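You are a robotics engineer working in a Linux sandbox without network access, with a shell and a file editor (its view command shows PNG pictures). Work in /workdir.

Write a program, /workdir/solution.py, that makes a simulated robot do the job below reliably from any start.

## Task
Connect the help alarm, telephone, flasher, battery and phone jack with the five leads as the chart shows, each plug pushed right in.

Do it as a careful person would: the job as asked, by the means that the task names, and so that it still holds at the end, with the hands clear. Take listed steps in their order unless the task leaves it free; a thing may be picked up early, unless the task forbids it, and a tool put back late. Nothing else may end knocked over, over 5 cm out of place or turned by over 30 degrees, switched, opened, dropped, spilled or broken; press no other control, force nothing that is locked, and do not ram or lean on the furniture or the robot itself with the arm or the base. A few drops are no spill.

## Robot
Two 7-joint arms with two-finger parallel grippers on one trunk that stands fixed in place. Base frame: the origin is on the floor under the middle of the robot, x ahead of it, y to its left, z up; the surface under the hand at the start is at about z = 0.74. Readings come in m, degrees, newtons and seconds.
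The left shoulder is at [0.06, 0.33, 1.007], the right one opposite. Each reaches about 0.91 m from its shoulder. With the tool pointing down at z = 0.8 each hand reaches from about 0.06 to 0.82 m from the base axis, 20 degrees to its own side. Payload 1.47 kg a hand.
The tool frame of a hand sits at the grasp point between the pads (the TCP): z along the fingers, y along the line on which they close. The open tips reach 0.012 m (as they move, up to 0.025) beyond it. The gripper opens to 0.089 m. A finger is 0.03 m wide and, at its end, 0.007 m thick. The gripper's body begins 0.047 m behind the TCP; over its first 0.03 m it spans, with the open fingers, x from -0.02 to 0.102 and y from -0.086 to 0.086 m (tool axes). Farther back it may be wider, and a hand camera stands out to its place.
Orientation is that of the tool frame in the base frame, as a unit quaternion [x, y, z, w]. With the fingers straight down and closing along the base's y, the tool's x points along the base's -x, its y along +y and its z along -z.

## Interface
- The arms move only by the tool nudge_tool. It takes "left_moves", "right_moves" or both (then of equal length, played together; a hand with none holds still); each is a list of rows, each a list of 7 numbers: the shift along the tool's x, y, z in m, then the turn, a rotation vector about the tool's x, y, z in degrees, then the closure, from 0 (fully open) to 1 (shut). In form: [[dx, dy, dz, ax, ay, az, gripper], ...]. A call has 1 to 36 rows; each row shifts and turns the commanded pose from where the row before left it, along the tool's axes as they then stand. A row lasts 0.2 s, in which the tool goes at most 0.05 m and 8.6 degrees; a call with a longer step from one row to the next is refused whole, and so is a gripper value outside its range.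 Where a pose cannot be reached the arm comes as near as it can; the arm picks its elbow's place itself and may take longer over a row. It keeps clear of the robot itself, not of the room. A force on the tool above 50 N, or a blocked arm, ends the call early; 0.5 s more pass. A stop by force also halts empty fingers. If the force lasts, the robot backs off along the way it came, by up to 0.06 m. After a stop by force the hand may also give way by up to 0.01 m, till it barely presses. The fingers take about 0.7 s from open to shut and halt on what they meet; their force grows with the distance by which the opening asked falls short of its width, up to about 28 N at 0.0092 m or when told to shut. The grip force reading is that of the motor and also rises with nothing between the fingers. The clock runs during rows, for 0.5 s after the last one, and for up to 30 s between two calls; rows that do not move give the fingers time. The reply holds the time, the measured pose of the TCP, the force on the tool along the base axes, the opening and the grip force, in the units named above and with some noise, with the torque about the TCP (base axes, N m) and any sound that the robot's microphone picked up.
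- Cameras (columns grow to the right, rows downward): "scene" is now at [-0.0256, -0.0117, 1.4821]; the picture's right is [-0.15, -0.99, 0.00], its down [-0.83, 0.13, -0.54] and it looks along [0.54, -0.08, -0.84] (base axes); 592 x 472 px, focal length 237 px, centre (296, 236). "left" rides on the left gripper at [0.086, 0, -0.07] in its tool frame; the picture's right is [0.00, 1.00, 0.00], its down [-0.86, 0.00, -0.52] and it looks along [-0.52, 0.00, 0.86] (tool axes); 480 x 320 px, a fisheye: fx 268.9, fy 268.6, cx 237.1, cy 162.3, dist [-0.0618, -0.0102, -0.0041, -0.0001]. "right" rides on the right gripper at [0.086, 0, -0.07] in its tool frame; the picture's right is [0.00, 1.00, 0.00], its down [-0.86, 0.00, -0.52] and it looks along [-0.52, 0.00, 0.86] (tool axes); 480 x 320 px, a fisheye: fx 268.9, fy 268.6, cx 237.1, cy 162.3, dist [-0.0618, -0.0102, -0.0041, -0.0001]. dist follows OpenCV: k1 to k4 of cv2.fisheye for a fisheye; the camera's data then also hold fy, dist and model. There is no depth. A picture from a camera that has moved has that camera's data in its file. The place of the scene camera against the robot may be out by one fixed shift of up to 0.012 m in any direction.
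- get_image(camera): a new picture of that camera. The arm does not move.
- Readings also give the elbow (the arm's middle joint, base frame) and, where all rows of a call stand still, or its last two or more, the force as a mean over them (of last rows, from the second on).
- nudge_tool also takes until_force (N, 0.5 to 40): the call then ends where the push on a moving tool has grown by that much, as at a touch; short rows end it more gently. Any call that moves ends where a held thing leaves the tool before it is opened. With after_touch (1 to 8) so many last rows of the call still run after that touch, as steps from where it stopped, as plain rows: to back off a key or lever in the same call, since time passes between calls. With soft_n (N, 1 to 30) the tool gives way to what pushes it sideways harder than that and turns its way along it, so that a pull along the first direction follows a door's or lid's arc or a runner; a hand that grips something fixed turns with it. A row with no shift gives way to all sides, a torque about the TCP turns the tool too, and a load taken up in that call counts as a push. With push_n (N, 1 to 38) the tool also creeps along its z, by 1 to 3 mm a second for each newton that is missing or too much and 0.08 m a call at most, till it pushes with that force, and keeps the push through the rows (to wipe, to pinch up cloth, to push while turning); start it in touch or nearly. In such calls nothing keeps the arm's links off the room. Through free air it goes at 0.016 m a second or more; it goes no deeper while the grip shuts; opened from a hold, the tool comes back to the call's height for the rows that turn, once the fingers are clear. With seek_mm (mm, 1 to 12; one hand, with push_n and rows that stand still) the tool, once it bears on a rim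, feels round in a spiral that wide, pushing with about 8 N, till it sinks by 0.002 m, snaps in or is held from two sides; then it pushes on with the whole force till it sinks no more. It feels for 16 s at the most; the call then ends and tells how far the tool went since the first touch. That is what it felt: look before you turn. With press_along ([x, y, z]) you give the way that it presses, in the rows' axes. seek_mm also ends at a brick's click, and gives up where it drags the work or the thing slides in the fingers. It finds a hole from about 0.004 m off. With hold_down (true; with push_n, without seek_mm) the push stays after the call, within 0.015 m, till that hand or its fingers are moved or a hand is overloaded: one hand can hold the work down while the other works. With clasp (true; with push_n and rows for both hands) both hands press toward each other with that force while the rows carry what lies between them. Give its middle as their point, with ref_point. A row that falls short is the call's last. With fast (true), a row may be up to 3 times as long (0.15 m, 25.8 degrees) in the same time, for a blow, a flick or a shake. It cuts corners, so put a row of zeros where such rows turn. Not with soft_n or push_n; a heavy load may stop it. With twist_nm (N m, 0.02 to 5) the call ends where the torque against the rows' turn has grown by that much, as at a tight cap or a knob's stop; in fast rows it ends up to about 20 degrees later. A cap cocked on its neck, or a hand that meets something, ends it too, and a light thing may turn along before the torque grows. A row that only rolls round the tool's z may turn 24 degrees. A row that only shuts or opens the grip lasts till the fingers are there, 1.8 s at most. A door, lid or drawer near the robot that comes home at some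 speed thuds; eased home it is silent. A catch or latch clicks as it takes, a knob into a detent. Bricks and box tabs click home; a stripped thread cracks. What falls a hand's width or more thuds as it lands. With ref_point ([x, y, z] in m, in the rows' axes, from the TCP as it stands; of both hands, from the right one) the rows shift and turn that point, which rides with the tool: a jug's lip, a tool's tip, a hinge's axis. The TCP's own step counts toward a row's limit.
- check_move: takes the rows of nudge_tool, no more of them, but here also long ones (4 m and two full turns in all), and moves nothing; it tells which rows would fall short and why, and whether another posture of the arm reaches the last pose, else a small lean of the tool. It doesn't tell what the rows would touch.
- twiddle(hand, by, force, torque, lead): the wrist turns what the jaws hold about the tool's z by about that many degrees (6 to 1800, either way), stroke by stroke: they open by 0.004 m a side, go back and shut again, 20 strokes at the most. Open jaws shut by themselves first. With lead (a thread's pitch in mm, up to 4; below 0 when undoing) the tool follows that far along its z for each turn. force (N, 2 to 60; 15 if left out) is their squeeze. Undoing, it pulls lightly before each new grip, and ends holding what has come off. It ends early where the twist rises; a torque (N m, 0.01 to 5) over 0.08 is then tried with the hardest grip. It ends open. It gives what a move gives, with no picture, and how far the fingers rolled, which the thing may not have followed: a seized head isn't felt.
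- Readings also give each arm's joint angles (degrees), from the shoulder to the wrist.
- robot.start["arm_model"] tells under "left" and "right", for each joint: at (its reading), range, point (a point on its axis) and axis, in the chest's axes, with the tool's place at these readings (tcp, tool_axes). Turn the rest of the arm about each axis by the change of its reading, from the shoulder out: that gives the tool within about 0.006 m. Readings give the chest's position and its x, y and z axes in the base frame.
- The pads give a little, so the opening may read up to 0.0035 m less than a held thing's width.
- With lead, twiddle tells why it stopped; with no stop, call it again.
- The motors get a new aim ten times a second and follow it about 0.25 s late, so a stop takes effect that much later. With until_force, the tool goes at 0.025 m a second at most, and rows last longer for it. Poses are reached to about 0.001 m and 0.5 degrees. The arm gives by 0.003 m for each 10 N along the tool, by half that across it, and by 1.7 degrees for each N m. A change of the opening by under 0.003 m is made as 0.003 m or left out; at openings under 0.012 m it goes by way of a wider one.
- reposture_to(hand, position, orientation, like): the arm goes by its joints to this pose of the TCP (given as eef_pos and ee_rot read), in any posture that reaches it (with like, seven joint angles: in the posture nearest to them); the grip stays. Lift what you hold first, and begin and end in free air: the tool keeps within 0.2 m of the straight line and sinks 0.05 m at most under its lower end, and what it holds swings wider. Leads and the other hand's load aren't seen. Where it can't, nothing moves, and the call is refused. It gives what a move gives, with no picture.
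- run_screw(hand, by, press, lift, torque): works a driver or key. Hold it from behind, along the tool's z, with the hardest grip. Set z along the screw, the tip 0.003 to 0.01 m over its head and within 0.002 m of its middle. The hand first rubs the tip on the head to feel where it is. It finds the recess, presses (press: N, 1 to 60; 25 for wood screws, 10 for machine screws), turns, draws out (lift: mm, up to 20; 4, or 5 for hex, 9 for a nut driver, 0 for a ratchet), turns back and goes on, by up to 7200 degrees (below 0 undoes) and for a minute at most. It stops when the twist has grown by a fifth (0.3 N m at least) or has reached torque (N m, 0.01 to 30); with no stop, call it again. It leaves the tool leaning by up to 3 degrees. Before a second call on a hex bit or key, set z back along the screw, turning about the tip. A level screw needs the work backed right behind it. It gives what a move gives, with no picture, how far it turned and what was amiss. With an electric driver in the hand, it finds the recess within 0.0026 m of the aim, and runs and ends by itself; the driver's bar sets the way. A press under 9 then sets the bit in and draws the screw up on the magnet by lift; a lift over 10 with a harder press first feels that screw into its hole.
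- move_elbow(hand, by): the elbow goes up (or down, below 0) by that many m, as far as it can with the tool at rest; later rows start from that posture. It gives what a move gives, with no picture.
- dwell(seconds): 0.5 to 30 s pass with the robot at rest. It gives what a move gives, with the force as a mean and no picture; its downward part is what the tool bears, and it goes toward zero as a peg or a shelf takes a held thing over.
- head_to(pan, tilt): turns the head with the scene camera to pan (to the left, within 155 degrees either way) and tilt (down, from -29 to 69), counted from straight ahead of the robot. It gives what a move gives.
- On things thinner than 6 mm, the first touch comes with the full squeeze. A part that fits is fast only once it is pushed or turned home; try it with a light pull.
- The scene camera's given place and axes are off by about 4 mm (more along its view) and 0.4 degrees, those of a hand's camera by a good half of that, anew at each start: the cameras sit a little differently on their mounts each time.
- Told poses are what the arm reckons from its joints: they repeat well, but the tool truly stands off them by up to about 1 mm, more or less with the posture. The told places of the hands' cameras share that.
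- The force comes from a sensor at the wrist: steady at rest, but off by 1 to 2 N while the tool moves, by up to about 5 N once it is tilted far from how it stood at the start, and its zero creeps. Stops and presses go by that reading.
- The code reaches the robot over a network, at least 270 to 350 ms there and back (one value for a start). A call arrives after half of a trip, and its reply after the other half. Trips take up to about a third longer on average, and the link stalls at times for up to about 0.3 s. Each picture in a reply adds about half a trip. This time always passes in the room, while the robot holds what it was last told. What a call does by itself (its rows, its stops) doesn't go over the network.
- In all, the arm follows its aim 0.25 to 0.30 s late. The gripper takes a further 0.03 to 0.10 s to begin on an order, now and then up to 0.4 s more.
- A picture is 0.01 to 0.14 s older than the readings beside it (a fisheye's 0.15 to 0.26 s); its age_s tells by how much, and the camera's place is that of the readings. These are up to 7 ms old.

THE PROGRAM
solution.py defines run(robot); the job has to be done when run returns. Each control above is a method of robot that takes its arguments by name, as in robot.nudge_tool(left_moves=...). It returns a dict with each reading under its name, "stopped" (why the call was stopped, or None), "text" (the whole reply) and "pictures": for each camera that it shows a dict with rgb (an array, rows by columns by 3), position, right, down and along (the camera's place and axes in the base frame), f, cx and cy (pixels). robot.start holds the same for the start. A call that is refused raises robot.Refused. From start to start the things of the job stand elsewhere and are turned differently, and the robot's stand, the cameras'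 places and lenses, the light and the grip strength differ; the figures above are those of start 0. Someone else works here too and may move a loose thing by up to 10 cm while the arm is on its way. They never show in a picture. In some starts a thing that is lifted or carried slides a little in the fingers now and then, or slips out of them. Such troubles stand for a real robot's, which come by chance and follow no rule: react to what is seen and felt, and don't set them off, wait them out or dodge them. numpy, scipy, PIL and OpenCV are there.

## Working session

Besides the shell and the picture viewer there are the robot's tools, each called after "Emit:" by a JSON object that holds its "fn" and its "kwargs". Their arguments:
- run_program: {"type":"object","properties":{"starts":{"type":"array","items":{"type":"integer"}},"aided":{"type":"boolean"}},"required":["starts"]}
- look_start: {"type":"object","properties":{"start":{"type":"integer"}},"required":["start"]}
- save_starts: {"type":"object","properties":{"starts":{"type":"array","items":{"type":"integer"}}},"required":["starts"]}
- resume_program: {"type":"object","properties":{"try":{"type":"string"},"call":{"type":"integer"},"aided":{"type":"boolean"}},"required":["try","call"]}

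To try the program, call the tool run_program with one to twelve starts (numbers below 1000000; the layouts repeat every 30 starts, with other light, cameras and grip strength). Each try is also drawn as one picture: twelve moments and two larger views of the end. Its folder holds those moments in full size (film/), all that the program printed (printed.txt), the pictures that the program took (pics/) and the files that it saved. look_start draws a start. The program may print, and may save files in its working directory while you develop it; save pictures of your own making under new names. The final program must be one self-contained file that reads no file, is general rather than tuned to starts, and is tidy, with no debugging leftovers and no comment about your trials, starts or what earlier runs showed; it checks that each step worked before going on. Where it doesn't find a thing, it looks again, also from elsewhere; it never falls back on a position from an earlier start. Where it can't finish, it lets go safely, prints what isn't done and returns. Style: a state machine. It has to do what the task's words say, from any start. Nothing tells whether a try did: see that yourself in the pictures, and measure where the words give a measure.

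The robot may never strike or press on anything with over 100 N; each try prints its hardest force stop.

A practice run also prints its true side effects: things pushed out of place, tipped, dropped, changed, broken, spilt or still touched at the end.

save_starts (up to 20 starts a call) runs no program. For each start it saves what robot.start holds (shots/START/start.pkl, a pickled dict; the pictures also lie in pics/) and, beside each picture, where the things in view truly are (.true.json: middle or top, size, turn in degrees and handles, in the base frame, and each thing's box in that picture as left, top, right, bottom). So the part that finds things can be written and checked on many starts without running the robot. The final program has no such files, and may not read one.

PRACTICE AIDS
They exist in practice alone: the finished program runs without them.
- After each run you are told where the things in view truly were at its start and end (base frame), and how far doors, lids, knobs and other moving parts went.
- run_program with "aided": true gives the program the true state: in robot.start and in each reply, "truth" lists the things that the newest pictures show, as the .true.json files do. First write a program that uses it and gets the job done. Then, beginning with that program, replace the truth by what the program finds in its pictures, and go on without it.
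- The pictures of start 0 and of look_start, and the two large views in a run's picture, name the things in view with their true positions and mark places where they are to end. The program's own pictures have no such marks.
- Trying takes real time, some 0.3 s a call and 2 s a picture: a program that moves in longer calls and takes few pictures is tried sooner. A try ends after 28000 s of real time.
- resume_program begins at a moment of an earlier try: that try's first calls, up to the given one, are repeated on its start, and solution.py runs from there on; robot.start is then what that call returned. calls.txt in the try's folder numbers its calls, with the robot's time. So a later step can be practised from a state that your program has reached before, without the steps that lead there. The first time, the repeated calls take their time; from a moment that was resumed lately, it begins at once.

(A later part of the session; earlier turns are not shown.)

```bash
cd /workdir && cat src/d_geo.py; sed -n 1,300p src/e_job.py
```

```text
# --------------------------------------------------------------------------- ways and grasps

FINGER_HALF = 0.015     # half a finger's width
TIP = 0.025             # how far the tips of nearly shut fingers stand beyond the TCP
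TIP_EDGE = np.array([-FINGER_HALF, 0, TIP])
SET_BACK = 0.004        # the fingers' front edge is this far behind the plug's shoulder
LOOK_RISE = 0.075       # a plug is looked at from this far over its grasp
LOOK_OPENING = 0.055    # with the fingers this far open
CARRY_HEIGHT = 0.060    # of a carried plug's axis over the table
STAND_OFF = 0.032       # from a held plug's shoulder to the face, when the socket is sighted
EDGE_RAISE = 0.00015    # for each degree that a plug is tipped, it seems so far ahead and is taken so much higher

# How a plug is taken: the hand's pitch, how far forward of the usual place on the plug,
# how high the finger tips stay over the table, and the opening with which they come down.
Grip = namedtuple("Grip", "pitch along gap opening")
FIRM_GRIPS = [Grip(pitch, 0.0, 0.001, 0.031) for pitch in (7, 2, 13)]
# These only serve to draw a plug out to a better place: by its boot or body, with the
# finger tips above any cords that lie there, or by its own cord.
HIGH_GRIPS = [Grip(0, -0.025, 0.0035, 0.018), Grip(0, 0.0, 0.0038, 0.022), Grip(0, 0.020, 0.0038, 0.022)]
CORD_GRIPS = [Grip(0, along, 0.0008, 0.018) for along in (-0.036, -0.048, -0.060, -0.072, -0.088)]
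# Where a cord is in the way of a firm grip, the fingers come down so far forward of the plug's
# body and so far open, and shove the cord off on their way to it.
LANDINGS = [(along / 1000, 0.031) for along in (0, 7, -7, 13, 19, 26, -14, 34, 44, -20)] \
    + [(0.038, 0.019), (0.054, 0.0), (-0.027, 0.017)]
NOTCH = Grip(0, -0.012, 0.0, 0.002)     # a cord that lies here, behind the body, cannot be shoved forward

# Corners of the fingers, the gripper's body, the camera and the wrist in the tool frame.
HAND = np.vstack([lattice([-0.015, 0.015], [-0.026, 0.026], [TIP, -0.01]),
                  lattice([-0.020, 0.040], [-0.066, 0, 0.066], [-0.047]),
                  lattice([0.070, 0.102], [-0.030, 0.030], [-0.047]),
                  lattice([-0.040], [-0.025, 0.025], [-0.10])])


def holding(shoulder, yaw, grip):
    """The hand's pose when the shoulder of the plug that it holds is at a point."""
    cos, sin = np.cos(np.radians(grip.pitch)), np.sin(np.radians(grip.pitch))
    forward = FINGER_HALF * cos + TIP * sin + SET_BACK - grip.along
    down = TIP * cos + FINGER_HALF * sin + grip.gap - PLUG_AXIS
    return tool_pose(shoulder - forward * ahead(yaw) + down * UP, yaw, grip.pitch)


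def grasp_pose(plug, grip):
    return holding(spot(plug, BODY / 2, 0, PLUG_AXIS), plug[2], grip)


def edge_grasp(plug, grip, angle):
    """The hand's pose round the upper half of a plug that is tipped by an angle, and with that plug set upright."""
    lift = 0.0045 * np.sin(np.radians(2 * abs(angle)))
    upright = shifted(grasp_pose(plug, grip), lift * UP + EDGE_RAISE * abs(angle) * (UP - ahead(plug[2])))
    return turned(upright, spot(plug, height=PLUG_AXIS + lift), angle * ahead(plug[2])), upright


def socket_pose(face, socket, grip, gap):
    return holding(spot(face, -gap, socket.side, SOCKET_AXIS), face[2], grip)


def landings(grip):
    """The grips with which the fingers may come down; going forward, their tips have to be level."""
    return [Grip(grip.pitch if along >= 0 else 0, along, grip.gap, opening) for along, opening in LANDINGS]


def light_holds(view, colour, plug):
    """Grips that can draw a plug out, each with the pose that the plug would have on a straight cord."""
    cord, shown = follow_cord(view, colour, plug)
    holds = [(plug, grip) for grip in HIGH_GRIPS]
    for grip in CORD_GRIPS:
        back = FINGER_HALF + SET_BACK - BODY / 2 - grip.along
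        middle = round((back - BOOT) / 0.004)
        piece = slice(middle - 3, middle + 4)
        if shown[piece].mean() > 0.35:
            pinched = cord[piece].mean(0)
            holds.append((np.array([*spot(pinched, back)[:2], pinched[2]]), grip))
    return holds


def nose_reach(colour, grip):
    """How far a held plug's nose stands ahead of the fingers."""
    return max(0.0, SET_BACK - grip.along + kind_of(colour).nose)


def clear_of_devices(poses, faces, nose=0.0, margin=0.006):
    """Whether the hand, with a plug's nose ahead of its fingers, keeps off the devices at all poses."""
    corners = np.vstack([HAND, TIP_EDGE - (nose, 0, 0)])
    points = np.vstack([pose.position + corners @ pose.axes.T for pose in poses])
    heights = points[:, 2] - TABLE
    for name, face in faces.items():
        device = DEVICES[name]
        forward, left = local(face, points).T
        within = (np.abs(left) < device.width / 2 + margin) & (forward < device.depth + margin)
        if (within & (forward > -margin) & (heights < device.height + margin)).any() or \
                (within & (forward > 0.010 - margin) & (heights < device.peak + margin)).any():
            return False
    return True


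def carry_route(start, end, faces, nose):
    """Waypoints that lift a plug, take it across clear of the devices and end at a pose."""
    height = TABLE + CARRY_HEIGHT + TIP - PLUG_AXIS
    lifted, over = at_height(start, height), at_height(end, height)
    back = -ahead(np.mean([face[2] for face in faces.values()]))
    for detour in (0.0, 0.025, 0.05, 0.09, 0.14):
        route = [lifted, shifted(lifted, back * detour), shifted(over, back * detour), over]
        if clear_of_devices(trace(route, 0.012, 8)[2:-1] or [over], faces, nose):
            return [lifted, over, end] if detour == 0 else route + [end]
    return None


def press_routes(face, device, socket, side):
    """Ways for a hand's shut fingers down onto a device's top behind a socket, from the hand's own side."""
    holds = [hold for hold in device.holds if side * (hold[1] - socket.side) > -0.025]
    plugging = hand_core(socket_pose(face, socket, FIRM_GRIPS[0], 0))
    for hold in sorted(holds, key=lambda hold: abs(hold[1] - socket.side - 0.01 * side))[:3]:
        for turn, lean in lattice(side * np.array([-68, -58, -80, -45]), [28, 40, 52, 60]):
            pose = tool_pose(spot(face, *hold, device.height), face[2] + turn + 180, -lean)
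            pose = shifted(pose, -pose.axes @ TIP_EDGE)
            over = shifted(pose, 0.05 * UP)
            if keep_apart(hand_core(pose), plugging):
                yield [at_height(shifted(over, -0.13 * ahead(face[2] + turn)), ENTRY), over, pose]


# --------------------------------------------------------------------------- the order of the plugs

# A loose plug, the end of its lead at which it belongs, and its pose when it is seated there.
Loose = namedtuple("Loose", "colour end plug seat")


def cord_between(first, second):
    """Roughly how a stiff cord lies between plugs at two poses."""
    part, bow = np.linspace(0, 1, 40)[:, None, None], span(0, 0.3, 0.01)[:, None]
    curves = (1 - part) ** 2 * ((1 + 2 * part) * spot(first, -BOOT) - 3 * part * bow * ahead(first[2])) \
        + part ** 2 * ((3 - 2 * part) * spot(second, -BOOT) - 3 * (1 - part) * bow * ahead(second[2]))
    return curves[:, np.abs(np.linalg.norm(np.diff(curves, axis=0), axis=2).sum(0) - CORD).argmin()]


def spring_back(rests, mate):
    """Roughly how far a taut cord turns a plug away from its mate when it is let go at each resting place."""
    away = rests[..., :2] - mate[:2]
    bend = np.degrees(np.arctan2(away[..., 1], away[..., 0])) - rests[..., 2]
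    return 0.35 * bend * ramp(np.linalg.norm(away, axis=-1), 0.11, 0.27)


def shadow(seat, plug):
    """From 0 to 1: how squarely a loose plug lies in front of a seated one, under its hanging cord."""
    forward, left = local(seat, plug)
    return ramp(forward, -0.14, -0.11) * ramp(abs(left), 0.05, 0.03)


def hindrance(moved, mate, lying, row):
    """How much a moved plug and the cord to its mate come over or across each plug that is left lying."""
    cord, harm = cord_between(moved.seat, mate), []
    for other in lying:
        own = other.colour == moved.colour
        gap = np.linalg.norm((cord[:16] if own else cord) - spot(other.plug, -0.008), axis=1).min()
        start, goal, between = local(row, [moved.plug, moved.seat, other.plug])[:, 1]
        crossing = ((start - between) * (goal - between) < 0) * (1.2 if own else 0.3)
        harm.append(ramp(gap, 0.045, 0.02) + crossing + shadow(moved.seat, other.plug))
    return harm


def hindrances(lying, far_seats, row):
    """For each loose plug, the least that cords get in the way of the others if it goes first."""
    mates = [next((k for k, other in enumerate(lying) if other.colour == one.colour and other is not one), None)
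             for one in lying]
    harm = [[hindrance(one, pose, lying, row) for pose in (seat, seat if mate is None else lying[mate].plug)]
            for one, seat, mate in zip(lying, far_seats, mates)]

    @lru_cache(None)
    def least(first, rest):
        now = sum(harm[first][mates[first] in rest][k] for k in rest)
        return now + 0.95 * min((least(k, rest - {k}) for k in rest), default=0)

    return [least(k, frozenset(range(len(lying))) - {k}) for k in range(len(lying))]


# --------------------------------------------------------------------------- the job

PLAIN_FACE = 2.9        # scores from which a face, a plug, its outline and a socket's hole count as found
PLAIN_PLUG = 0.62
PLAIN_OUTLINE = 0.72
PLAIN_HOLE = 0.45
GUARD = 4.0             # N at which a move near the things is stopped
HOLD_FORCE = 23.0       # N with which a device is held down
TRIES = 20              # setbacks and detours after which a plug is given up

# Where the hands look from: forward and to the side of the row's middle, and the height.
VIEWPOINTS = [(-0.17, 0.19, 0.26), (-0.22, 0.29, 0.26), (-0.12, 0.13, 0.24), (-0.27, 0.16, 0.28)]
# Where the nose is tried (left, up) after it has met the socket's rim so many times.
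SEARCH = np.array([(0, 0), (0, 1.5), (0, -1.5), (1.5, 0), (-1.5, 0)]) / 1000
# How wide a flat plug is to the fingers when it is tipped by so many degrees.
ON_EDGE = (0.0162, 0.0185, 0.0195, 0.0205), (8, 22, 37, 40)


class State(Enum):
    SURVEY = auto()     # find the devices and the loose plugs, and check the seated ones
    CHOOSE = auto()     # the next plug, its hand and its way
    HOVER = auto()      # look at the plug from close by
    DETOUR = auto()     # it is hemmed in; plan to draw it out first
    LAND = auto()       # bring the open fingers down round it
    PICK = auto()
    ROLL = auto()       # a flat plug stands on edge; take it with the hand tipped
    CARRY = auto()
    LAY = auto()        # put the plug down at a better place
    ALIGN = auto()      # sight the socket through the fingers
    HOLD = auto()       # the other hand holds the device down
    PUSH = auto()       # one short step into the socket
    BACK_OFF = auto()   # the nose has missed the hole
    REGRIP = auto()     # the plug is stuck part of the way in
    SEAT = auto()       # it has snapped in; push it against its stop
    RELEASE = auto()
    RECOVER = auto()    # after a setback: put down what is held and clear the hands
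    FINISH = auto()


@dataclass
class Task:
    """One plug's move: into the socket at one end of its lead, or first to a resting place."""
    colour: str
    end: tuple
    plug: np.ndarray
    seat: np.ndarray
    rest: np.ndarray
    hold: np.ndarray                # the pose that the grip refers to; on a bent cord it is not the plug's
    grip: Grip
    arm: Arm
    joints: np.ndarray
    cost: float
    landing: Grip = None            # how the fingers come down
    held: bool = False
    raised: float = 0.0             # how much higher than planned the hand took the plug
    mouth: Pose = None              # the hand's pose with the nose at the socket's mouth
    zero: np.ndarray = None         # the force reading before the nose touches
    touch: float = np.inf           # how deep the nose was when it was first felt
    peak: float = 0.0               # the hardest push before the snap
    misses: int = 0
    regrips: int = 0
    helped: bool = False

    @property
    def kind(self):
        return kind_of(self.colour)

    @property
    def device(self):
        return DEVICES[self.end[0]]

    @property
    def loose(self):
        return Loose(self.colour, self.end, self.plug, self.seat)


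class Job:
    def __init__(self, robot):
        self.rig = Rig(robot)
        self.row = np.array([0.63, 0.0, 0.0])       # the middle of the devices' fronts; straight ahead at first
        self.faces, self.plugs, self.views = {}, {}, []
        self.pushed = set()                         # the sockets into which a plug has been pushed
        self.home = set()                           # those in which it is still seen
        self.doubtful = set()                       # those in which it was not heard to snap in
        self.tipped = {}                            # the angles by which their plugs are taken to stand on edge
        self.tries = Counter()                      # for each socket, and for each hand and grip used for it
        self.failures = Counter()                   # for each socket, since its plug was last put down
        self.fillers = self.rig.arms                # the arms that may fill the socket in question
        self.laid = None                            # the socket whose plug was last laid ready
        self.task = self.helper = None

    def run(self):
        state = State.SURVEY
        while state is not None:
            try:
                state = getattr(self, state.name.lower())()
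            except Setback as setback:
                print(f"{state.name}: {setback}")
                self.count_try()
                hopeless = state is State.RECOVER or self.tries[None] >= TRIES / 3
                state = None if state is State.FINISH else State.FINISH if hopeless else State.RECOVER
        self.report()

    def count_try(self):
        task = self.task
        used = {task.arm, task.grip, task.landing} if task else ()
        self.tries.update([task and task.end] + [(task.end, means) for means in used])
        self.failures[task and task.end] += 1

    def open_ends(self, colour):
        return [end for end in CHART[colour] if end not in self.home]

    def ends_to_do(self, colour):
        return [end for end in self.open_ends(colour) if self.tries[end] < TRIES]

    def taken(self, name):
        return [label for device, label in self.home if device == name]

    def hanging(self, colour):
        """The other leads whose cords hang from sockets."""
        return [other for other in CHART if other != colour and len(self.open_ends(other)) < 2]

    def seat_at(self, end):
        face = self.faces[end[0]]
        return np.array([*spot(face, -BODY / 2, socket_of(end).side)[:2], face[2]])

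    # ---- SURVEY

    def survey(self):
        self.task, self.views, lost = None, [], list(DEVICES)
        for viewpoint in VIEWPOINTS:
            fronts, overhead = self.look_round(*viewpoint)
            self.views += fronts + overhead
            for name in DEVICES:
                if name in lost and self.locate_device(name, fronts):
                    lost.remove(name)
                for view in fronts if name not in lost else []:
                    view.hide(device_box(name, self.faces[name]))
            if not lost:
                self.row = self.rig.left.chain.row = self.rig.right.chain.row = row_of(self.faces)
                self.locate_plugs()
                seen = [len(self.plugs[c]) == len(self.open_ends(c)) for c in CHART if self.ends_to_do(c)]
                if all(seen) or (any(seen) and viewpoint != VIEWPOINTS[0]):
                    break
        if lost:
            raise Setback(f"the {lost[0]} was not found")
        self.tries[None] = 0
        return State.CHOOSE

    def look_round(self, forward, side, height):
        """Both hands look at the devices' fronts and then straight down at the table."""
        poses = {}
        for arm in self.rig.in_turn():
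            own = [tool_pose(spot(self.row, forward, arm.side * side, height), self.row[2], pitch) for pitch in (20, 0)]
            arm.rise()
            arm.aim_fingers(FULL_OPENING)
            if not (arm.can_follow(own) and np.linalg.norm(arm.pose.position - own[0].position) < 0.05):
                joints, cost = arm.chain.plan(own)
                if np.isinf(cost):
                    continue
                arm.enter(own[0], joints)
            poses[arm] = own
        views = [], []
        for turn in range(2 if poses else 0):
            self.rig.play({arm: arm.rows([own[turn]]) + [arm.still()] * 3 for arm, own in poses.items()})
            views[turn].extend(arm.look(calibrate=not self.home and turn == 0) for arm in poses)
        return views

    def locate_device(self, name, views):
        """Fit a device where it last stood, or else search for it; says whether its place is known."""
        def best(finds):
            return max(finds, key=lambda find: find[1], default=(None, 0))

        taken, known = self.taken(name), name in self.faces
        face, score = best(rated_face(view, name, self.faces[name], taken) for view in views if known)
        note("face", name, face, score)
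        if score < PLAIN_FACE and known and DEVICES[name].friction == FIXED:
            return True
        if score < PLAIN_FACE:
            found = best(find_face(view, name, taken) for view in views)
            note("face", name, *found)
            if found[1] >= PLAIN_FACE:
                face, score = found
            elif score < 0.85 * PLAIN_FACE:
                return False
        self.faces[name] = face
        return True

    def mask(self, view):
        """A view with the devices and the plugs in them left out."""
        view = copy(view)
        view.seen = view.seen.copy()
        for name, face in self.faces.items():
            view.hide(device_box(name, face, 0.002))
        for end in self.home:
            view.hide(box(self.seat_at(end), [-BOOT, BODY / 2], [-0.009, 0.009], [0.028, 0.044]))
        return view

    def locate_plugs(self):
        self.home = {end for end in self.pushed if filled(self.views, self.faces[end[0]], socket_of(end)) > 0.3}
        note("gone" if self.home != self.pushed else "face", self.pushed - self.home)
        finds = [(pose, score, colour) for view in map(self.mask, self.views) for colour in CHART
                 if self.open_ends(colour) for pose, score in spot_plugs(view, colour, self.hanging(colour))]
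        finds = [find for find in apart(finds) if find[1] >= PLAIN_PLUG]
        note("plugs", finds)
        self.plugs = {colour: [pose for pose, _, own in finds if own == colour][:len(self.open_ends(colour))]
                      for colour in CHART}

    # ---- CHOOSE, DETOUR

    def choose(self):
        lying = self.in_order()
        for loose in lying:
            self.task = self.plan_clearing(loose, [other for other in lying if other is not loose]) \
                or self.plan_plugging(loose)
            if self.task:
                return State.HOVER
            print(f"CHOOSE: no way is seen for the {loose.colour} plug")
        self.task = next(filter(None, (self.plan_shifting(loose, self.firm_holds(loose)) for loose in lying)), None)
        if self.task:
            return State.HOVER
        to_do = [end for colour in CHART for end in self.ends_to_do(colour)]
        self.tries.update(2 * to_do)
        return State.SURVEY if to_do else State.FINISH

    def detour(self):
        loose, holds = self.task.loose, self.light_holds(self.task.loose)
        task = self.plan_relay(loose, holds, self.resting_places(loose)) or self.plan_shifting(loose, holds)
        if not task:
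            raise Setback(f"the {loose.colour} plug cannot be drawn out")
        self.task = task
        return State.HOVER

    def plan_plugging(self, loose):
        """A move that takes a plug to its socket, or else to a place from which that can be done."""
        firm = self.firm_holds(loose)
        on_the_spot = lattice(*loose.plug[:2], loose.seat[2] + np.array([-28, -40]))
        on_the_spot = on_the_spot[np.abs(spring_back(on_the_spot, self.mate_of(loose))) < 12]
        for arms in self.arms_for(loose.end):
            self.fillers = arms
            task = self.plan_move(loose, None, firm) or self.plan_relay(loose, firm, on_the_spot) \
                or self.plan_relay(loose, firm + self.light_holds(loose), self.resting_places(loose))
            if task:
                return task
        return None

    def plan_shifting(self, loose, holds):
        """Any move that lays a plug elsewhere, where a way may then be found for it."""
        rests, holds = self.resting_places(loose)[self.tries[loose.end]::7], self.usable(holds)
        return next(filter(None, (self.plan_move(loose, rest, holds) for rest in rests)), None)

    def plan_clearing(self, loose, others):
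        """A move that first takes away a plug which this one, once seated, would shut in."""
        mate, self.fillers = self.mate_of(loose), self.rig.arms
        for other in others:
            if shadow(loose.seat, other.plug) > 0.5 and self.tries[other.end] < 2:
                moved = [other._replace(plug=rest) for rest in self.resting_places(other)]
                rests = [one.plug for one, harm in zip(moved, hindrance(loose, mate, moved, self.row)) if harm < 0.9]
                note("clearing", loose.end, other.end, len(moved), len(rests))
                return self.plan_relay(other, self.firm_holds(other), rests)
        return None

    def loose_plugs(self, colour):
        """A lead's left plug belongs in its left socket, so that the cord gets no loop."""
        def leftness(pose):
            return local(self.row, pose)[1]

        plugs = sorted(self.plugs[colour], key=leftness)
        first = leftness(plugs[0]) if len(plugs) == 1 else -1.0
        ends = sorted(self.open_ends(colour), key=lambda end: abs(leftness(self.seat_at(end)) - first))
        return [Loose(colour, end, plug, self.seat_at(end)) for plug, end in zip(plugs, ends)]

    def mate_of(self, loose):
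        """The pose of the plug at the other end of a lead."""
        far = far_end(loose.colour, loose.end)
        return next((other.plug for other in self.loose_plugs(loose.colour) if other.end == far), self.seat_at(far))

    def in_order(self):
        """The loose plugs, first the one that hinders the others least; troublesome ones wait."""
        lying = [loose for colour in CHART for loose in self.loose_plugs(colour) if self.tries[loose.end] < TRIES]
        far_seats = [self.seat_at(far_end(loose.colour, loose.end)) for loose in lying]
        costs = [harm + 0.1 * np.linalg.norm(loose.plug[:2] - loose.seat[:2]) + 3 * (self.tries[loose.end] // 6)
                 + len(self.open_ends(loose.colour)) - len(self.plugs[loose.colour]) - (loose.end == self.laid)
                 for loose, harm in zip(lying, hindrances(lying, far_seats, self.row))]
        note("order", [(lying[k].colour, lying[k].end[0][:3], costs[k]) for k in np.argsort(costs)])
        return [lying[k] for k in np.argsort(costs)]

    def firm_holds(self, loose):
        return [(loose.plug, grip) for grip in sorted(FIRM_GRIPS, key=lambda grip: self.tries[loose.end, grip] // 3)]

    def light_holds(self, loose):
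        """The holds on a plug's boot and cord, from the nearest of the views that show most of them."""
        views = sorted(self.views, key=lambda view: np.linalg.norm(view.position - spot(loose.plug)))
        return max((light_holds(view, loose.colour, loose.plug) for view in views), key=len)

    def usable(self, holds):
        """The holds that a hand can get at; those on the cord count only if there is no other."""
        holds = [hold for hold in holds if self.is_clear(*hold)
```

```bash
cd /workdir && sed -n 300,780p src/e_job.py
```

```text
        holds = [hold for hold in holds if self.is_clear(*hold)
                 and any(np.isfinite(arm.chain.plan([grasp_pose(*hold)])[1]) for arm in self.rig.arms)]
        return [hold for hold in holds if hold[1] not in CORD_GRIPS] or holds

    def ways_to_hold(self, helper, end):
        """The routes, each with its first posture, by which a hand can hold down the device of a socket."""
        for route in press_routes(self.faces[end[0]], DEVICES[end[0]], socket_of(end), helper.side):
            joints, cost = helper.chain.plan(route)
            if np.isfinite(cost):
                yield route, joints

    def arms_for(self, end):
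        """The arms that may fill a socket: first the one that leaves the other a way to hold the device."""
        helped = [arm for arm in self.rig.arms if any(self.ways_to_hold(self.rig.other(arm), end))]
        return [helped, self.rig.arms] if len(helped) == 1 and self.tries[end] < 8 else [self.rig.arms]

    def is_clear(self, hold, grip):
        """Whether the hand comes down clear of the devices and of the plugs that stick out of them."""
        fingers = spot(hold, BODY / 2 - SET_BACK + grip.along - FINGER_HALF)
        return clear_of_devices([grasp_pose(hold, grip)], self.faces, margin=0.003) and all(
            (np.abs(local(self.seat_at(end), fingers) + (0.012, 0)) > (0.042, 0.034)).any() for end in self.home)

    def goal_pose(self, end, rest, grip, gap=STAND_OFF):
        return socket_pose(self.faces[end[0]], socket_of(end), grip, gap) if rest is None else grasp_pose(rest, grip)

    def whole_route(self, loose, rest, hold, grip):
        """The hand's way down to a plug, on to its goal and up again, if it keeps off the devices."""
        if not self.is_clear(hold, grip):
            return None
        start = grasp_pose(hold, grip)
        way = carry_route(start, self.goal_pose(loose.end, rest, grip), self.faces, nose_reach(loose.colour, grip))
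        end = self.goal_pose(loose.end, rest, grip, -0.01)
        tipping = edge_grasp(hold, grip, self.tipped[loose.end]) if rest is None and loose.end in self.tipped else ()
        return way and [start, *tipping, *way, end, at_height(end, OVER - 0.03)]

    def plan_move(self, loose, rest, holds):
        """The easiest way to take a plug to its socket or to a resting place, if there is one."""
        arms = self.fillers if rest is None else self.rig.arms
        for hold in holds:
            route = self.whole_route(loose, rest, *hold)
            if route:
                side = local(self.row, (route[0].position + route[-1].position) / 2)[1]
                route.insert(0, at_height(route[0], ENTRY))
                task = min((Task(*loose, rest, *hold, arm, *arm.chain.plan(route)) for arm in arms),
                           key=lambda task: task.cost - 4 * task.arm.side * side + self.tries[task.end, task.arm] // 3)
                if np.isfinite(task.cost):
                    return task
        return None

    def resting_places(self, loose):
        """Places within a lead's reach: first bare ones near the plug and its socket, not across its mate."""
        moves = lattice(span(-0.18, -0.06, 0.015), span(-0.20, 0.20, 0.02), [-28, 0, 28])
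        rests, mate = around(loose.seat, moves), self.mate_of(loose)
        bare = bareness(self.views, rests)
        way = np.sign(local(self.seat_at(far_end(loose.colour, loose.end)), loose.seat)[1])
        across = way * (local(self.row, rests)[:, 1] - local(self.row, mate)[1]) < 0.03
        cost = np.linalg.norm(rests[:, :2] - loose.plug[:2], axis=1) + 1.3 * np.hypot(moves[:, 0], moves[:, 1]) \
            + 0.002 * (np.abs(moves[:, 2]) + np.abs(spring_back(rests, mate))) + 8 * np.maximum(0.99 - bare, 0) \
            + 0.3 * across
        usable = (bare > 0.85) & (np.abs(local(self.row, rests)) < (0.21, 0.42)).all(1) \
            & (np.linalg.norm(rests[:, :2] - mate[:2], axis=1) < 0.27)
        return rests[usable][np.argsort(cost[usable])]

    def plan_relay(self, loose, holds, rests):
        """A move to a bare place from which the plug can be taken to its socket in one go."""
        def leads_on(plug, grips):
            return self.plan_move(loose, None, [(plug, grip) for grip in grips])

        holds = self.usable(holds)
        rests = rests[self.tries[loose.end]:] if holds else []
        for springiness, rest in product((1, 0), [*rests[:30], *rests[30::5]]):
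            turn = springiness * spring_back(rest, self.mate_of(loose))
            if leads_on(rest + (0, 0, turn), FIRM_GRIPS[:1]) \
                    and all(leads_on(rest + (0, 0, turn + error), FIRM_GRIPS) for error in (-8, 8)):
                task = self.plan_move(loose, rest, holds)
                if task:
                    return task
        return None

    # ---- HOVER, LAND, PICK, ROLL, CARRY, LAY

    def make_room(self, arm, points):
        """Take the other hand aside if it is near any of the points."""
        other = self.rig.other(arm)
        needed = max(other.side * local(self.row, point)[1] for point in points) + 0.25
        if other.side * local(self.row, other.pose.position)[1] < needed - 0.01:
            for side, forward in lattice(np.minimum(needed, HAND_OUT[other.side]), [-0.17, -0.12, -0.22, -0.05]):
                pose = tool_pose(spot(self.row, forward, other.side * side, 0.28), self.row[2], 0)
                joints, cost = other.chain.plan([pose])
                if np.isfinite(cost):
                    other.enter(pose, joints)
                    return

    def hover(self):
        task, arm = self.task, self.task.arm
        grasp = grasp_pose(task.hold, task.grip)
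        self.make_room(arm, [grasp.position, self.goal_pose(task.end, task.rest, task.grip).position])
        arm.enter(at_height(grasp, ENTRY), task.joints)
        arm.aim_fingers(LOOK_OPENING)
        arm.go(at_height(grasp, OVER - 0.02))
        for _ in range(3):
            arm.go(shifted(grasp_pose(task.hold, task.grip), LOOK_RISE * UP), until_force=GUARD)
            view = self.mask(arm.look())
            change = self.find_again(view) - task.plug
            task.plug += change
            note("hover", change)
            if np.linalg.norm(change[:2]) < 0.008 and abs(wrap(change[2])) < 10:
                break
        self.views.append(view)
        view.hide(box(task.plug, [BODY / 2, 0.030], [-0.008, 0.008], [0.001, 0.012]))
        if task.grip in FIRM_GRIPS:
            hemmed_in = self.failures[task.end] % 4 >= 2 or not self.choose_landing(view)
            return State.DETOUR if hemmed_in else State.LAND
        self.choose_light_hold(view)
        return State.LAND

    def find_again(self, view):
        """The plug's pose in a close view, if it still lies where it was seen."""
        task, hanging = self.task, self.hanging(self.task.colour)
        for pose, score in spot_plugs(view, task.colour, hanging):
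            if score >= PLAIN_PLUG - 0.1 and np.linalg.norm(pose[:2] - task.plug[:2]) < 0.025 \
                    and abs(wrap(pose[2] - task.plug[2])) < 30:
                return pose
        pose = fit_outline(view.without(hanging), task.colour, task.plug)
        note("hover share", colour_share(view, task.colour, pose))
        if colour_share(view, task.colour, pose) < 0.5:
            raise Setback(f"the {task.colour} plug is no longer where it was seen")
        return pose

    def choose_landing(self, view):
        """Settle on the barest place for the fingers to come down; says whether there is one."""
        task = self.task
        caught = clutter(view, task.colour, task.hold, NOTCH)
        mess = {grip: clutter(view, task.colour, task.hold, grip) + caught * (grip.along < -0.02)
                for grip in landings(task.grip)}
        note("landings", [int(area) for area in mess.values()])
        for grip in sorted(mess, key=lambda grip: mess[grip] + max(500 * grip.along, -1200 * grip.along)
                           + 8 * self.tries[task.end, grip]):
            if mess[grip] < 20 + 1.5 * self.tries[task.end] ** 2 and self.is_clear(task.hold, grip) \
                    and task.arm.can_follow([grasp_pose(task.hold, grip)]):
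                task.landing = grip
                return True
        return False

    def choose_light_hold(self, view):
        """Settle on the part of the plug or its cord that is least hemmed in."""
        task = self.task
        holds = sorted(light_holds(view, task.colour, task.plug), key=lambda hold: clutter(view, task.colour, *hold)
                       + 500 * abs(hold[1].along) + 40 * self.tries[task.end, hold[1]])
        note("holds", [(hold[1].along, int(clutter(view, task.colour, *hold))) for hold in holds])
        for hold, grip in holds:
            route = self.whole_route(task.loose, task.rest, hold, grip)
            if route and task.arm.can_follow(route):
                task.hold, task.grip, task.landing = hold, grip, grip
                return
        raise Setback(f"the {task.colour} plug is out of reach")

    def land(self):
        task, arm = self.task, self.task.arm
        down = grasp_pose(task.hold, task.landing)
        arm.aim_fingers(task.landing.opening)
        arm.go(shifted(down, LOOK_RISE * UP), shifted(down, 0.015 * UP), step=0.005, until_force=GUARD + 1)
        arm.move(down, step=0.0025, until_force=GUARD)
        raised = arm.pose.position[2] - down.position[2]
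        note("land", tuple(task.landing), raised)
        if raised > 0.002:
            raise Setback(f"something lies beside the {task.colour} plug")
        if task.landing.opening < task.grip.opening:
            arm.set_fingers(task.grip.opening)
        if task.landing != task.grip:
            way = [grasp_pose(task.hold, grip) for grip in (task.landing._replace(along=0.0), task.grip)]
            arm.go(*(shifted(pose, (raised + 0.0003) * UP) for pose in way), step=0.004, until_force=GUARD + 1)
        return State.PICK

    def pick(self):
        task, arm = self.task, self.task.arm
        centred = task.grip in FIRM_GRIPS and self.centre_fingers()
        task.raised = arm.pose.position[2] - grasp_pose(task.hold, task.grip).position[2]
        arm.set_fingers(0)
        note("grip", arm.opening, task.raised)
        if task.kind.keyed and task.rest is None and ON_EDGE[0][0] < arm.opening < ON_EDGE[0][-1]:
            return State.ROLL
        self.check_grip()
        task.held = True
        if task.rest is None and not centred:
            raise Setback(f"the {task.colour} plug does not lie right in the fingers")
        return State.CARRY

    def centre_fingers(self):
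        """Follow the plug with the open fingers; says whether its body is seen to lie right between them."""
        task, arm = self.task, self.task.arm
        for most in (0.040, 0.008, 0.0):
            view = arm.look()
            plug, score = sight_plug(view, task.colour, task.hold)
            forward, left = local(task.hold, plug)
            note("centre", 1000 * local(task.hold, plug), plug[2] - task.hold[2], score, colour_share(view, task.colour, plug))
            if colour_share(view, task.colour, plug) < 0.4:
                raise Setback(f"the {task.colour} plug is not between the fingers")
            error = max(abs(forward - 0.0005), abs(left) / 2) - (0.003 if score >= PLAIN_OUTLINE else 0.008)
            if not 0 < error < most:
                return error <= 0
            aside = shifted(arm.pose, left * leftward(task.hold[2]))
            arm.go(aside, shifted(aside, forward * ahead(task.hold[2])), step=0.004, until_force=GUARD + 1)
            task.hold[:2] = plug[:2]

    def check_grip(self):
        task, opening = self.task, self.task.arm.opening
        least = task.kind.width - 0.0012 if task.grip in FIRM_GRIPS else 0.0012
        most = 0.0055 if task.grip in CORD_GRIPS else task.kind.width + (0.0012 if task.rest is None else 0.0055)
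        if not least < opening < most:
            task.held &= opening > 0.0012
            raise Setback(f"the fingers do not hold the {task.colour} plug alone ({opening:.4f} m)")

    def roll(self):
        """Tip the hand like the plug, grip and come upright; a wrong width means that it is tipped the other way."""
        task, arm = self.task, self.task.arm
        angle = self.tipped[task.end] = np.copysign(np.interp(arm.opening, *ON_EDGE), self.tipped.get(task.end, 1))
        tipped, upright = edge_grasp(task.hold, task.grip, angle)
        way = [upright, shifted(tipped, 0.003 * UP)]
        note("roll", angle, arm.can_follow(way))
        if arm.can_follow(way):
            arm.set_fingers(0.022)
            arm.go(*way, until_force=GUARD + 2)
            arm.move(tipped, step=0.001, until_force=GUARD)
            arm.set_fingers(0)
            note("rolled", arm.opening)
            task.held, task.raised = abs(arm.opening - task.kind.width) < 0.0012, EDGE_RAISE * abs(angle)
            if not task.held:
                self.tipped[task.end] = -angle
                arm.set_fingers(0.022)
            arm.go(*way[::-1], until_force=GUARD + 2)
        if not task.held:
            raise Setback(f"the {task.colour} plug stands on edge")
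        return State.CARRY

    def carry(self):
        """Draw the plug back from under any cord that lies on its nose, then take it to its goal."""
        task, arm = self.task, self.task.arm
        lifted, back = shifted(arm.pose, 0.005 * UP), np.clip(0.022 - task.landing.along, 0.022, 0.040)
        arm.move(lifted, shifted(lifted, -back * ahead(task.hold[2])), until_force=GUARD)
        goal = shifted(self.goal_pose(task.end, task.rest, task.grip), task.raised * UP)
        route = carry_route(arm.pose, goal, self.faces, nose_reach(task.colour, task.grip))
        if route is None:
            raise Setback("there is no way past the devices")
        arm.go(*(route if task.rest is None else route[:-1]), until_force=GUARD)
        self.check_grip()
        return State.ALIGN if task.rest is None else State.LAY

    def lay(self):
        self.count_try()
        self.put_down()
        self.laid = self.task.end
        return State.SURVEY

    def put_down(self):
        task, arm = self.task, self.task.arm
        down = at_height(arm.pose, grasp_pose(task.hold, task.grip).position[2] + task.raised + 0.001)
        if not arm.move(shifted(down, 0.012 * UP), until_force=GUARD)["stopped"]:
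            arm.move(down, step=0.0025, until_force=GUARD - 1)
        self.let_go(0.044)
        self.failures[task.end] = 0

    def let_go(self, opening, back=0.0):
        """Open the fingers, draw back and rise; a cord that clings to them is given slack until it drops off."""
        arm = self.task.arm
        arm.set_fingers(max(opening, arm.opening))
        self.task.held = False
        if back:
            arm.nudge(-back * self.socket_axes()[0])
        self.lift_helper()
        for _ in range(6):
            if arm.rise(until_force=GUARD):
                break
            note("! clinging")
            slack = shifted(arm.pose, 0.03 * ahead(self.row[2]))
            if arm.pose.position[2] > TABLE + 0.08:
                arm.set_fingers(0.014)
            if clear_of_devices([slack], self.faces, 0.04):
                arm.move(slack, until_force=GUARD)

    # ---- ALIGN, HOLD, PUSH, BACK_OFF, REGRIP, SEAT, RELEASE

    def sighting_pose(self, gap=STAND_OFF):
        task = self.task
        left, up = SEARCH[task.misses]
        return shifted(self.goal_pose(task.end, None, task.grip, gap),
                       left * leftward(self.faces[task.end[0]][2]) + (up + task.raised + 0.0004) * UP)

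    def align(self):
        task, arm, name = self.task, self.task.arm, self.task.end[0]
        for _ in range(4):
            face, score = sight_socket(arm.look(), name, task.end[1], self.faces[name], self.taken(name))
            note("align", face - self.faces[name], score)
            if score < PLAIN_HOLE:
                raise Setback(f"{task.end[1]} of the {name} is no longer where it was seen")
            self.faces[name] = face
            if np.linalg.norm(self.sighting_pose().position - arm.pose.position) < 0.004:
                break
            arm.go(self.sighting_pose(), until_force=GUARD)
        self.check_grip()
        if task.device.holds and not task.helped:
            return State.HOLD
        task.mouth, task.zero, task.touch, task.peak = self.sighting_pose(task.kind.nose), arm.force, np.inf, 0.0
        arm.go(self.sighting_pose(task.kind.nose + 0.003), step=0.006)
        self.rig.snapped = False
        return State.PUSH

    def hold(self):
        task, helper = self.task, self.rig.other(self.task.arm)
        task.helped = True
        plugging = task.arm.chain.swept(task.arm.joints, [task.arm.pose, self.sighting_pose(0)])
        ways = ((route, joints) for route, joints in self.ways_to_hold(helper, task.end)
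                if arms_pass(plugging, helper.chain.swept(joints, route)))
        for route, joints in islice(ways, 6):
            with suppress(Setback):
                if self.press_down(helper, route, joints):
                    return State.ALIGN
            note("! hold failed")
            self.lift_helper()
        print(f"HOLD: the {helper.name} hand found no hold on the {task.end[0]}")
        return State.ALIGN

    def press_down(self, helper, route, joints):
        """Press straight down on a device and a little towards the plug; says whether the finger tips bear it."""
        helper.enter(route[0], joints)
        self.helper = helper
        helper.aim_fingers(0)
        helper.go(route[1], shifted(route[2], 0.005 * UP), step=0.02)
        zero, zero_torque, wanted = helper.force, helper.torque, HOLD_FORCE * UP + 4 * self.socket_axes()[0]
        helper.press(-0.008 * UP, step=0.0014)
        for _ in range(6):
            missing = wanted - (helper.force - zero)
            note("hold", helper.force - zero, 1000 * (helper.pose.position - route[2].position), 1000 * helper.strain)
            if np.linalg.norm(missing) < 4 or np.linalg.norm(helper.pose.position - route[2].position) > 0.012:
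                break
            if not helper.press(-0.8 * helper.give(missing), step=0.005):
                break
        about_tips = helper.torque - zero_torque - np.cross(helper.pose.axes @ TIP_EDGE, helper.force - zero)
        note("held", 1000 * local(self.faces[self.task.end[0]], route[2].position + route[2].axes @ TIP_EDGE), about_tips)
        return (helper.force - zero)[2] > 0.7 * HOLD_FORCE and np.linalg.norm(about_tips) < 0.4

    def lift_helper(self):
        if self.helper:
            helper, self.helper = self.helper, None
            helper.relax()
            over, lean = shifted(helper.pose, 0.05 * UP), helper.pose.axes[:, 2] * (1, 1, 0)
            helper.move(over, at_height(shifted(over, -0.14 * lean / np.linalg.norm(lean)), ENTRY), step=0.02)

    def socket_axes(self):
        yaw = self.faces[self.task.end[0]][2]
        return np.array([ahead(yaw), leftward(yaw), UP])

    def load(self):
        """How hard the plug is pushed in, is pushed to the left by its socket, and bears down."""
        return self.socket_axes() @ (self.task.arm.force - self.task.zero) * (-1, 1, 1)

    def offset(self):
        """How far the nose is past the socket's mouth, to the left of it and over it."""
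        return self.socket_axes() @ (self.task.arm.pose.position - self.task.mouth.position)

    def step_in(self):
        """Push a little further and give way sideways; bear down on a device that is not held and might slide."""
        task, (push, side, down), offset = self.task, self.load(), self.offset()
        note("push", *(1000 * offset), push, side, down, self.rig.snapped)
        if offset[0] < 0 and push < 1:
            return task.arm.press(((0.002, 0, 0) - offset) @ self.socket_axes(), step=0.002)
        wanted = push + (11 if offset[0] > task.kind.nose + 0.003 else 6) - task.device.friction
        most = 0 if self.helper or offset[0] < 0.002 or push < 2.5 else 16 if task.kind.keyed else 5
        step = (0.002 if offset[0] < 0.003 or push > 30 else 0.003, 0.0002 * side,
                np.clip(0.00035 * (down - np.clip(wanted, 0, most)), -0.0025, 0.0015))
        return task.arm.press(step @ self.socket_axes())

    def push(self):
        task, (push, _, down), (depth, _, height) = self.task, self.load(), self.offset()
        if self.rig.snapped:
            return State.SEAT
        task.peak = max(task.peak, push)
        task.touch = min(task.touch, depth if push > 1.5 else np.inf)
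        on_rim = push > 13 and depth < task.touch + 0.0012
        if on_rim or (depth > 0.010 and task.peak < 1.5):
            return State.BACK_OFF
        if height < -0.003:
            return State.REGRIP if down > 3 else State.BACK_OFF
        hardest = 32 + 3 * task.regrips if task.regrips or depth < 0.006 else 21 if task.kind.keyed else 26
        if (push < hardest and depth < task.kind.nose + 0.008 and self.step_in()) or self.rig.snapped:
            return State.PUSH
        return State.REGRIP if depth > 0.006 else State.BACK_OFF

    def back_off(self):
        task, (depth, _, _) = self.task, self.offset()
        note("push", *(1000 * self.offset()), *self.load(), False)
        task.arm.relax()
        task.arm.nudge(-(STAND_OFF - task.kind.nose + depth) * self.socket_axes()[0], step=0.006)
        if depth > 0.005 or task.misses + 1 == len(SEARCH):
            raise Setback(f"the {task.colour} plug did not find its socket")
        if task.peak < 1.5 and self.helper:     # the arms are in each other's way
            self.lift_helper()
        else:
            task.misses += 1
        return State.ALIGN

    def regrip(self):
        """Let the plug set itself straight in the socket, and take it anew."""
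        task, arm, inward = self.task, self.task.arm, self.socket_axes()[0]
        note("push", *(1000 * self.offset()), *self.load(), False)
        arm.relax()
        task.regrips += 1
        if task.regrips == 3:
            return State.RELEASE
        arm.set_fingers(arm.opening + 0.008)
        task.held = False
        back = np.clip(self.offset()[0] - (task.kind.nose - 0.003), 0.001, 0.007)
        arm.move(at_height(shifted(arm.pose, -back * inward), task.mouth.position[2] - 0.002))
        task.mouth, task.zero, task.touch = shifted(arm.pose, -(task.kind.nose - 0.003) * inward), arm.force, 0.0
        arm.set_fingers(0)
        self.check_grip()
        task.held = True
        return State.PUSH

    def seat(self):
        start = depth = self.offset()[0]
        while self.step_in() and depth + 0.0007 < self.offset()[0] < start + 0.0035:
            depth = self.offset()[0]
            if self.load()[0] > self.task.peak + 4:
                break
        note("push", *(1000 * self.offset()), *self.load(), True)
        self.task.arm.relax()
        return State.RELEASE

    def release(self):
        task = self.task
        self.pushed.add(task.end)
        self.home.add(task.end)
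        self.doubtful = self.doubtful - {task.end} if self.rig.snapped else self.doubtful | {task.end}
        self.let_go(0.026, back=0.003)
        print(f"the {task.colour} plug is in {task.end[1]} of the {task.end[0]}")
        return State.SURVEY

    # ---- RECOVER, FINISH

    def recover(self):
        task = self.task
        self.lift_helper()
        if not task:
            for arm in self.rig.in_turn():
                arm.retire()
        elif task.held:
            self.carry_back()
            self.put_down()
        elif task.arm.pose.position[2] < TABLE + 0.08:
            self.let_go(min(0.031, task.arm.opening + 0.014))
        return State.SURVEY

    def carry_back(self):
        """Take the held plug over a bare place, or else over where it lay."""
        task = self.task
        for rest in [*self.resting_places(task.loose)[:60], task.hold]:
            goal = grasp_pose(rest, task.grip)
            route = carry_route(task.arm.pose, goal, self.faces, nose_reach(task.colour, task.grip))
            if route and task.arm.can_follow(route):
                task.arm.move(*route[:-1], until_force=GUARD + 1)
                return

    def finish(self):
        for arm in self.rig.arms:
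            arm.rise()

    def report(self):
        for colour, ends in CHART.items():
            for end in ends:
                if end not in self.home:
                    print(f"not done: the {colour} lead is not in {end[1]} of the {end[0]}")
                elif end in self.doubtful:
                    print(f"in doubt: the {colour} plug did not snap into {end[1]} of the {end[0]}")


def run(robot):
    Job(robot).run()
```

```bash
cd /workdir && cat ev23.py; echo ------; cat ev24.py; echo -----; cat rj.py; echo ----; cat off.py | head -60; echo; cat ed.py; python3 sbk.py 28 158 | cut -c1-260 | head -50
```

```text
from off import *
L,S=load(28,158); true=np.array([0.479,-0.124,66.])
ims=[]
for i in list(range(395,409))+[677]+list(range(778,794)):
    if L[i][0]!='get_image': continue
    v=view_at(L,S,i); h=hanging_at(S,i,'black')
    if v.sharpness(spot(true))<=0: continue
    near=lambda F:[(p.round(3),round(float(s),2)) for p,s in F if np.linalg.norm(p[:2]-true[:2])<0.02]
    w=v.without(h); p=fit_outline(w,'black',true)
    print(i,L[i][1]['camera'][0],'sharp %.2f'%v.sharpness(spot(true)),near(find_plugs(v,'black')),near(find_plugs(w,'black')),'share %.2f %.2f'%(colour_share(v,'black',p),colour_share(w,'black',p)),'score %.2f'%plug_score(w,'black',p))
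    if L[i][1]['camera']=='right' and len(ims)<3 or i==677:
        c=v.project(spot(true)).round().astype(int); cr=lambda a: cv2.resize(a[max(c[1]-45,0):c[1]+45,c[0]-45:c[0]+45][::-1,::-1],(330,330),interpolation=cv2.INTER_CUBIC)
        g=lambda m: np.dstack([(255*m).astype('uint8')]*3)
        ims.append(np.vstack([cr(v.picture['rgb'][...,::-1]),cr(g(v.map('black'))),cr(g(w.map('black')))]))
cv2.imwrite('v/a.png',np.hstack(ims))
------
from off import *
L,S=load(28,158); true=np.array([0.479,-0.124,66.])
V=[(i,view_at(L,S,i)) for i in (396,399,404,407,677,781,784,789)]
for th,s1,t2,s2 in ((0.4,1.0,0.15,2.2),(0.4,1.0,0.03,2.2),(0.2,1.0,0.1,2.2),(0.2,1.3,0.05,2.8),(0.4,1.5,0.05,3.0)):
    def without(self, colours):
        cords = blur(np.max([0 * self.seen, *map(self.map, colours)], 0) > th, s1) > t2
        paint = ~cords * self.seen
        beside = blur(self.tone * paint[..., None], s2) / (blur(paint, s2) + 1e-3)[..., None]
        painted = copy(self)
        painted.tone, painted.maps = np.where(cords[..., None], beside, self.tone), {"not wood": self.map("not wood")}
        return painted
    out=[]
    for i,v in V:
        w=without(v,hanging_at(S,i,'black')); F=find_plugs(w,'black')
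        out.append('%.2f/%.2f'%(max([s for p,s in F if np.linalg.norm(p[:2]-true[:2])<0.02],default=0),max([s for p,s in F if np.linalg.norm(p[:2]-true[:2])>=0.02 and colour_share(v,'black',p)>0.15],default=0)))
    print(th,s1,t2,s2,*out)
-----
from off import *
import types
def job_at(L,S,i):
    """the job as it stood at the CHOOSE at call i"""
    k=[n for n,x in enumerate(S) if x[0]=='choose' and x[1]==i][0]; sn=S[k][2]; a=S[k-1][1]
    J=Job(types.SimpleNamespace(start=L[0][2])); j=i-1
    while 'left_eef_pos' not in L[j][2]: j-=1
    J.rig.readings=L[j][2]; J.faces=sn['faces']; J.row=J.rig.left.chain.row=J.rig.right.chain.row=sn['row']
    J.home=set(sn['home']); J.pushed=set(J.home)
    J.idx=[n for n in range(a,i) if L[n][0]=='get_image']
    J.views=[view_at(L,S,n,False) for n in J.idx]
    J.locate_plugs()
    return J
----
from lg import *
import cv2,time
def note(*a): pass
for f in ('a_head','b_vision','c_arm','d_geo','e_job'): exec(open(f'/workdir/src/{f}.py').read())
def state_at(S,i): return [x for x in S if x[1]<=i][-1]
def view_at(L,S,i,mask=True):
    n,k,r=L[i]; h=k['camera']; j=i
    while 'left_eef_pos' not in L[j][2]: j-=1
    q=L[j][2]; sn=([x for x in S if x[1]>i] or S[-1:])[0][2]
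    v=View(r['pictures'][h],np.array(q[h+'_eef_pos']),sn['mounts'][h],q[h+'_width'])
    if mask:
        J=Job.__new__(Job); J.faces=sn['faces']; J.home=state_at(S,i)[2]['home']; v=J.mask(v)
    return v
def loose(L,i,colour):
    return [np.array([*t['centre'][:2],t['yaw']+90]) for t in L[i][2].get('truth',[]) if t['name']==colour+' plug' and t['centre'][2]<0.76]
def hanging_at(S,i,colour): return [c for c in CHART if c!=colour and set(CHART[c])&state_at(S,i)[2]['home']]
def images(L,S,state): return [i for i,x in enumerate(L) if x[0]=='get_image' and state_at(S,i)[0]==state]

def sub(f,a,b):
    s=open(f).read(); assert s.count(a)==1,(f,a,s.count(a)); open(f,'w').write(s.replace(a,b))
def cut(f,a,b,new):
    s=open(f).read(); assert s.count(a)==1,(f,a,s.count(a)); i=s.index(a); j=s.index(b,i) if b else len(s); open(f,'w').write(s[:i]+new+s[j:])
A,B,C,D,E,Z=['/workdir/src/'+x+'.py' for x in ('a_head','b_vision','c_arm','d_geo','e_job','z_debug')]
===== 158
116 yellow/hel r (0.586 -0.231 1)>(0.561 -0.150 12) [0 0 0 0 0 0 0 0 5 0 1 15 0] L0/0.9 G13.3 LAY
338 grey/pho r (0.470 0.211 12)>(0.470 0.211 -31) [0 0 0 0 0 0 0 0 0 0 0 0 0] L0/0.5 G15.0 LAY
409 black/bat r (0.414 0.070 -30)> *414 HOVER: the black plug is no longer
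431 black/bat r (0.411 0.071 -31)> *436 HOVER: the black plug is no longer
453 blue/tel l (0.421 0.323 66)> [195 141 232 107 82 64 249 108 178 247 134 230 277] 457 blue/tel l (0.423 0.325 67)>(0.492 0.261 11) H[[00:18,25:24,20:91,72:187,36:230,88:215,60:231,48:245]] L0/9.4 *464 LAND: something lies beside the bl
482 black/bat r (0.414 0.070 -30)> *487 HOVER: the black plug is no longer
504 blue/tel l (0.426 0.320 64)> [324 327 327 305 289 282 328 286 289 305 279 204 187] 508 blue/tel l (0.428 0.322 65)>(0.489 0.280 11) H[[25:24,20:35,00:36,36:217,72:201,48:223,88:220,60:238]] L-25/0.2 G7.7 LAY
590 black/bat r (0.532 0.092 9)>(0.555 -0.200 38) *595 HOVER: the black plug is no longer
604 black/bat r (0.418 0.192 58)> *609 HOVER: the black plug is no longer
618 black/bat r (0.400 0.168 67)> *623 HOVER: the black plug is no longer
632 black/bat r (0.400 0.168 67)> *637 HOVER: the black plug is no longer
646 black/bat r (0.399 0.166 69)> *651 HOVER: the black plug is no longer
660 black/bat r (0.419 0.193 57)> *665 HOVER: the black plug is no longer
674 black/bat r (0.478 -0.129 67)> *678 HOVER: the black plug is no longer
686 black/bat r (0.399 0.166 68)> *691 HOVER: the black plug is no longer
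708 black/bat r (0.414 0.077 -48)> *713 HOVER: the black plug is no longer
722 black/bat r (0.400 0.167 64)> *727 HOVER: the black plug is no longer
744 black/bat r (0.416 0.076 -47)> *749 HOVER: the black plug is no longer
758 black/bat r (0.400 0.167 65)> *763 HOVER: the black plug is no longer
772 black/bat r (0.400 0.168 66)> *777 HOVER: the black plug is no longer
*794 CHOOSE: no way is seen for the bla
802 black/bat r (0.399 0.164 68)> *807 HOVER: the black plug is no longer
816 black/bat r (0.400 0.168 66)> *821 HOVER: the black plug is no longer
*830 not done: the black lead is not in
```

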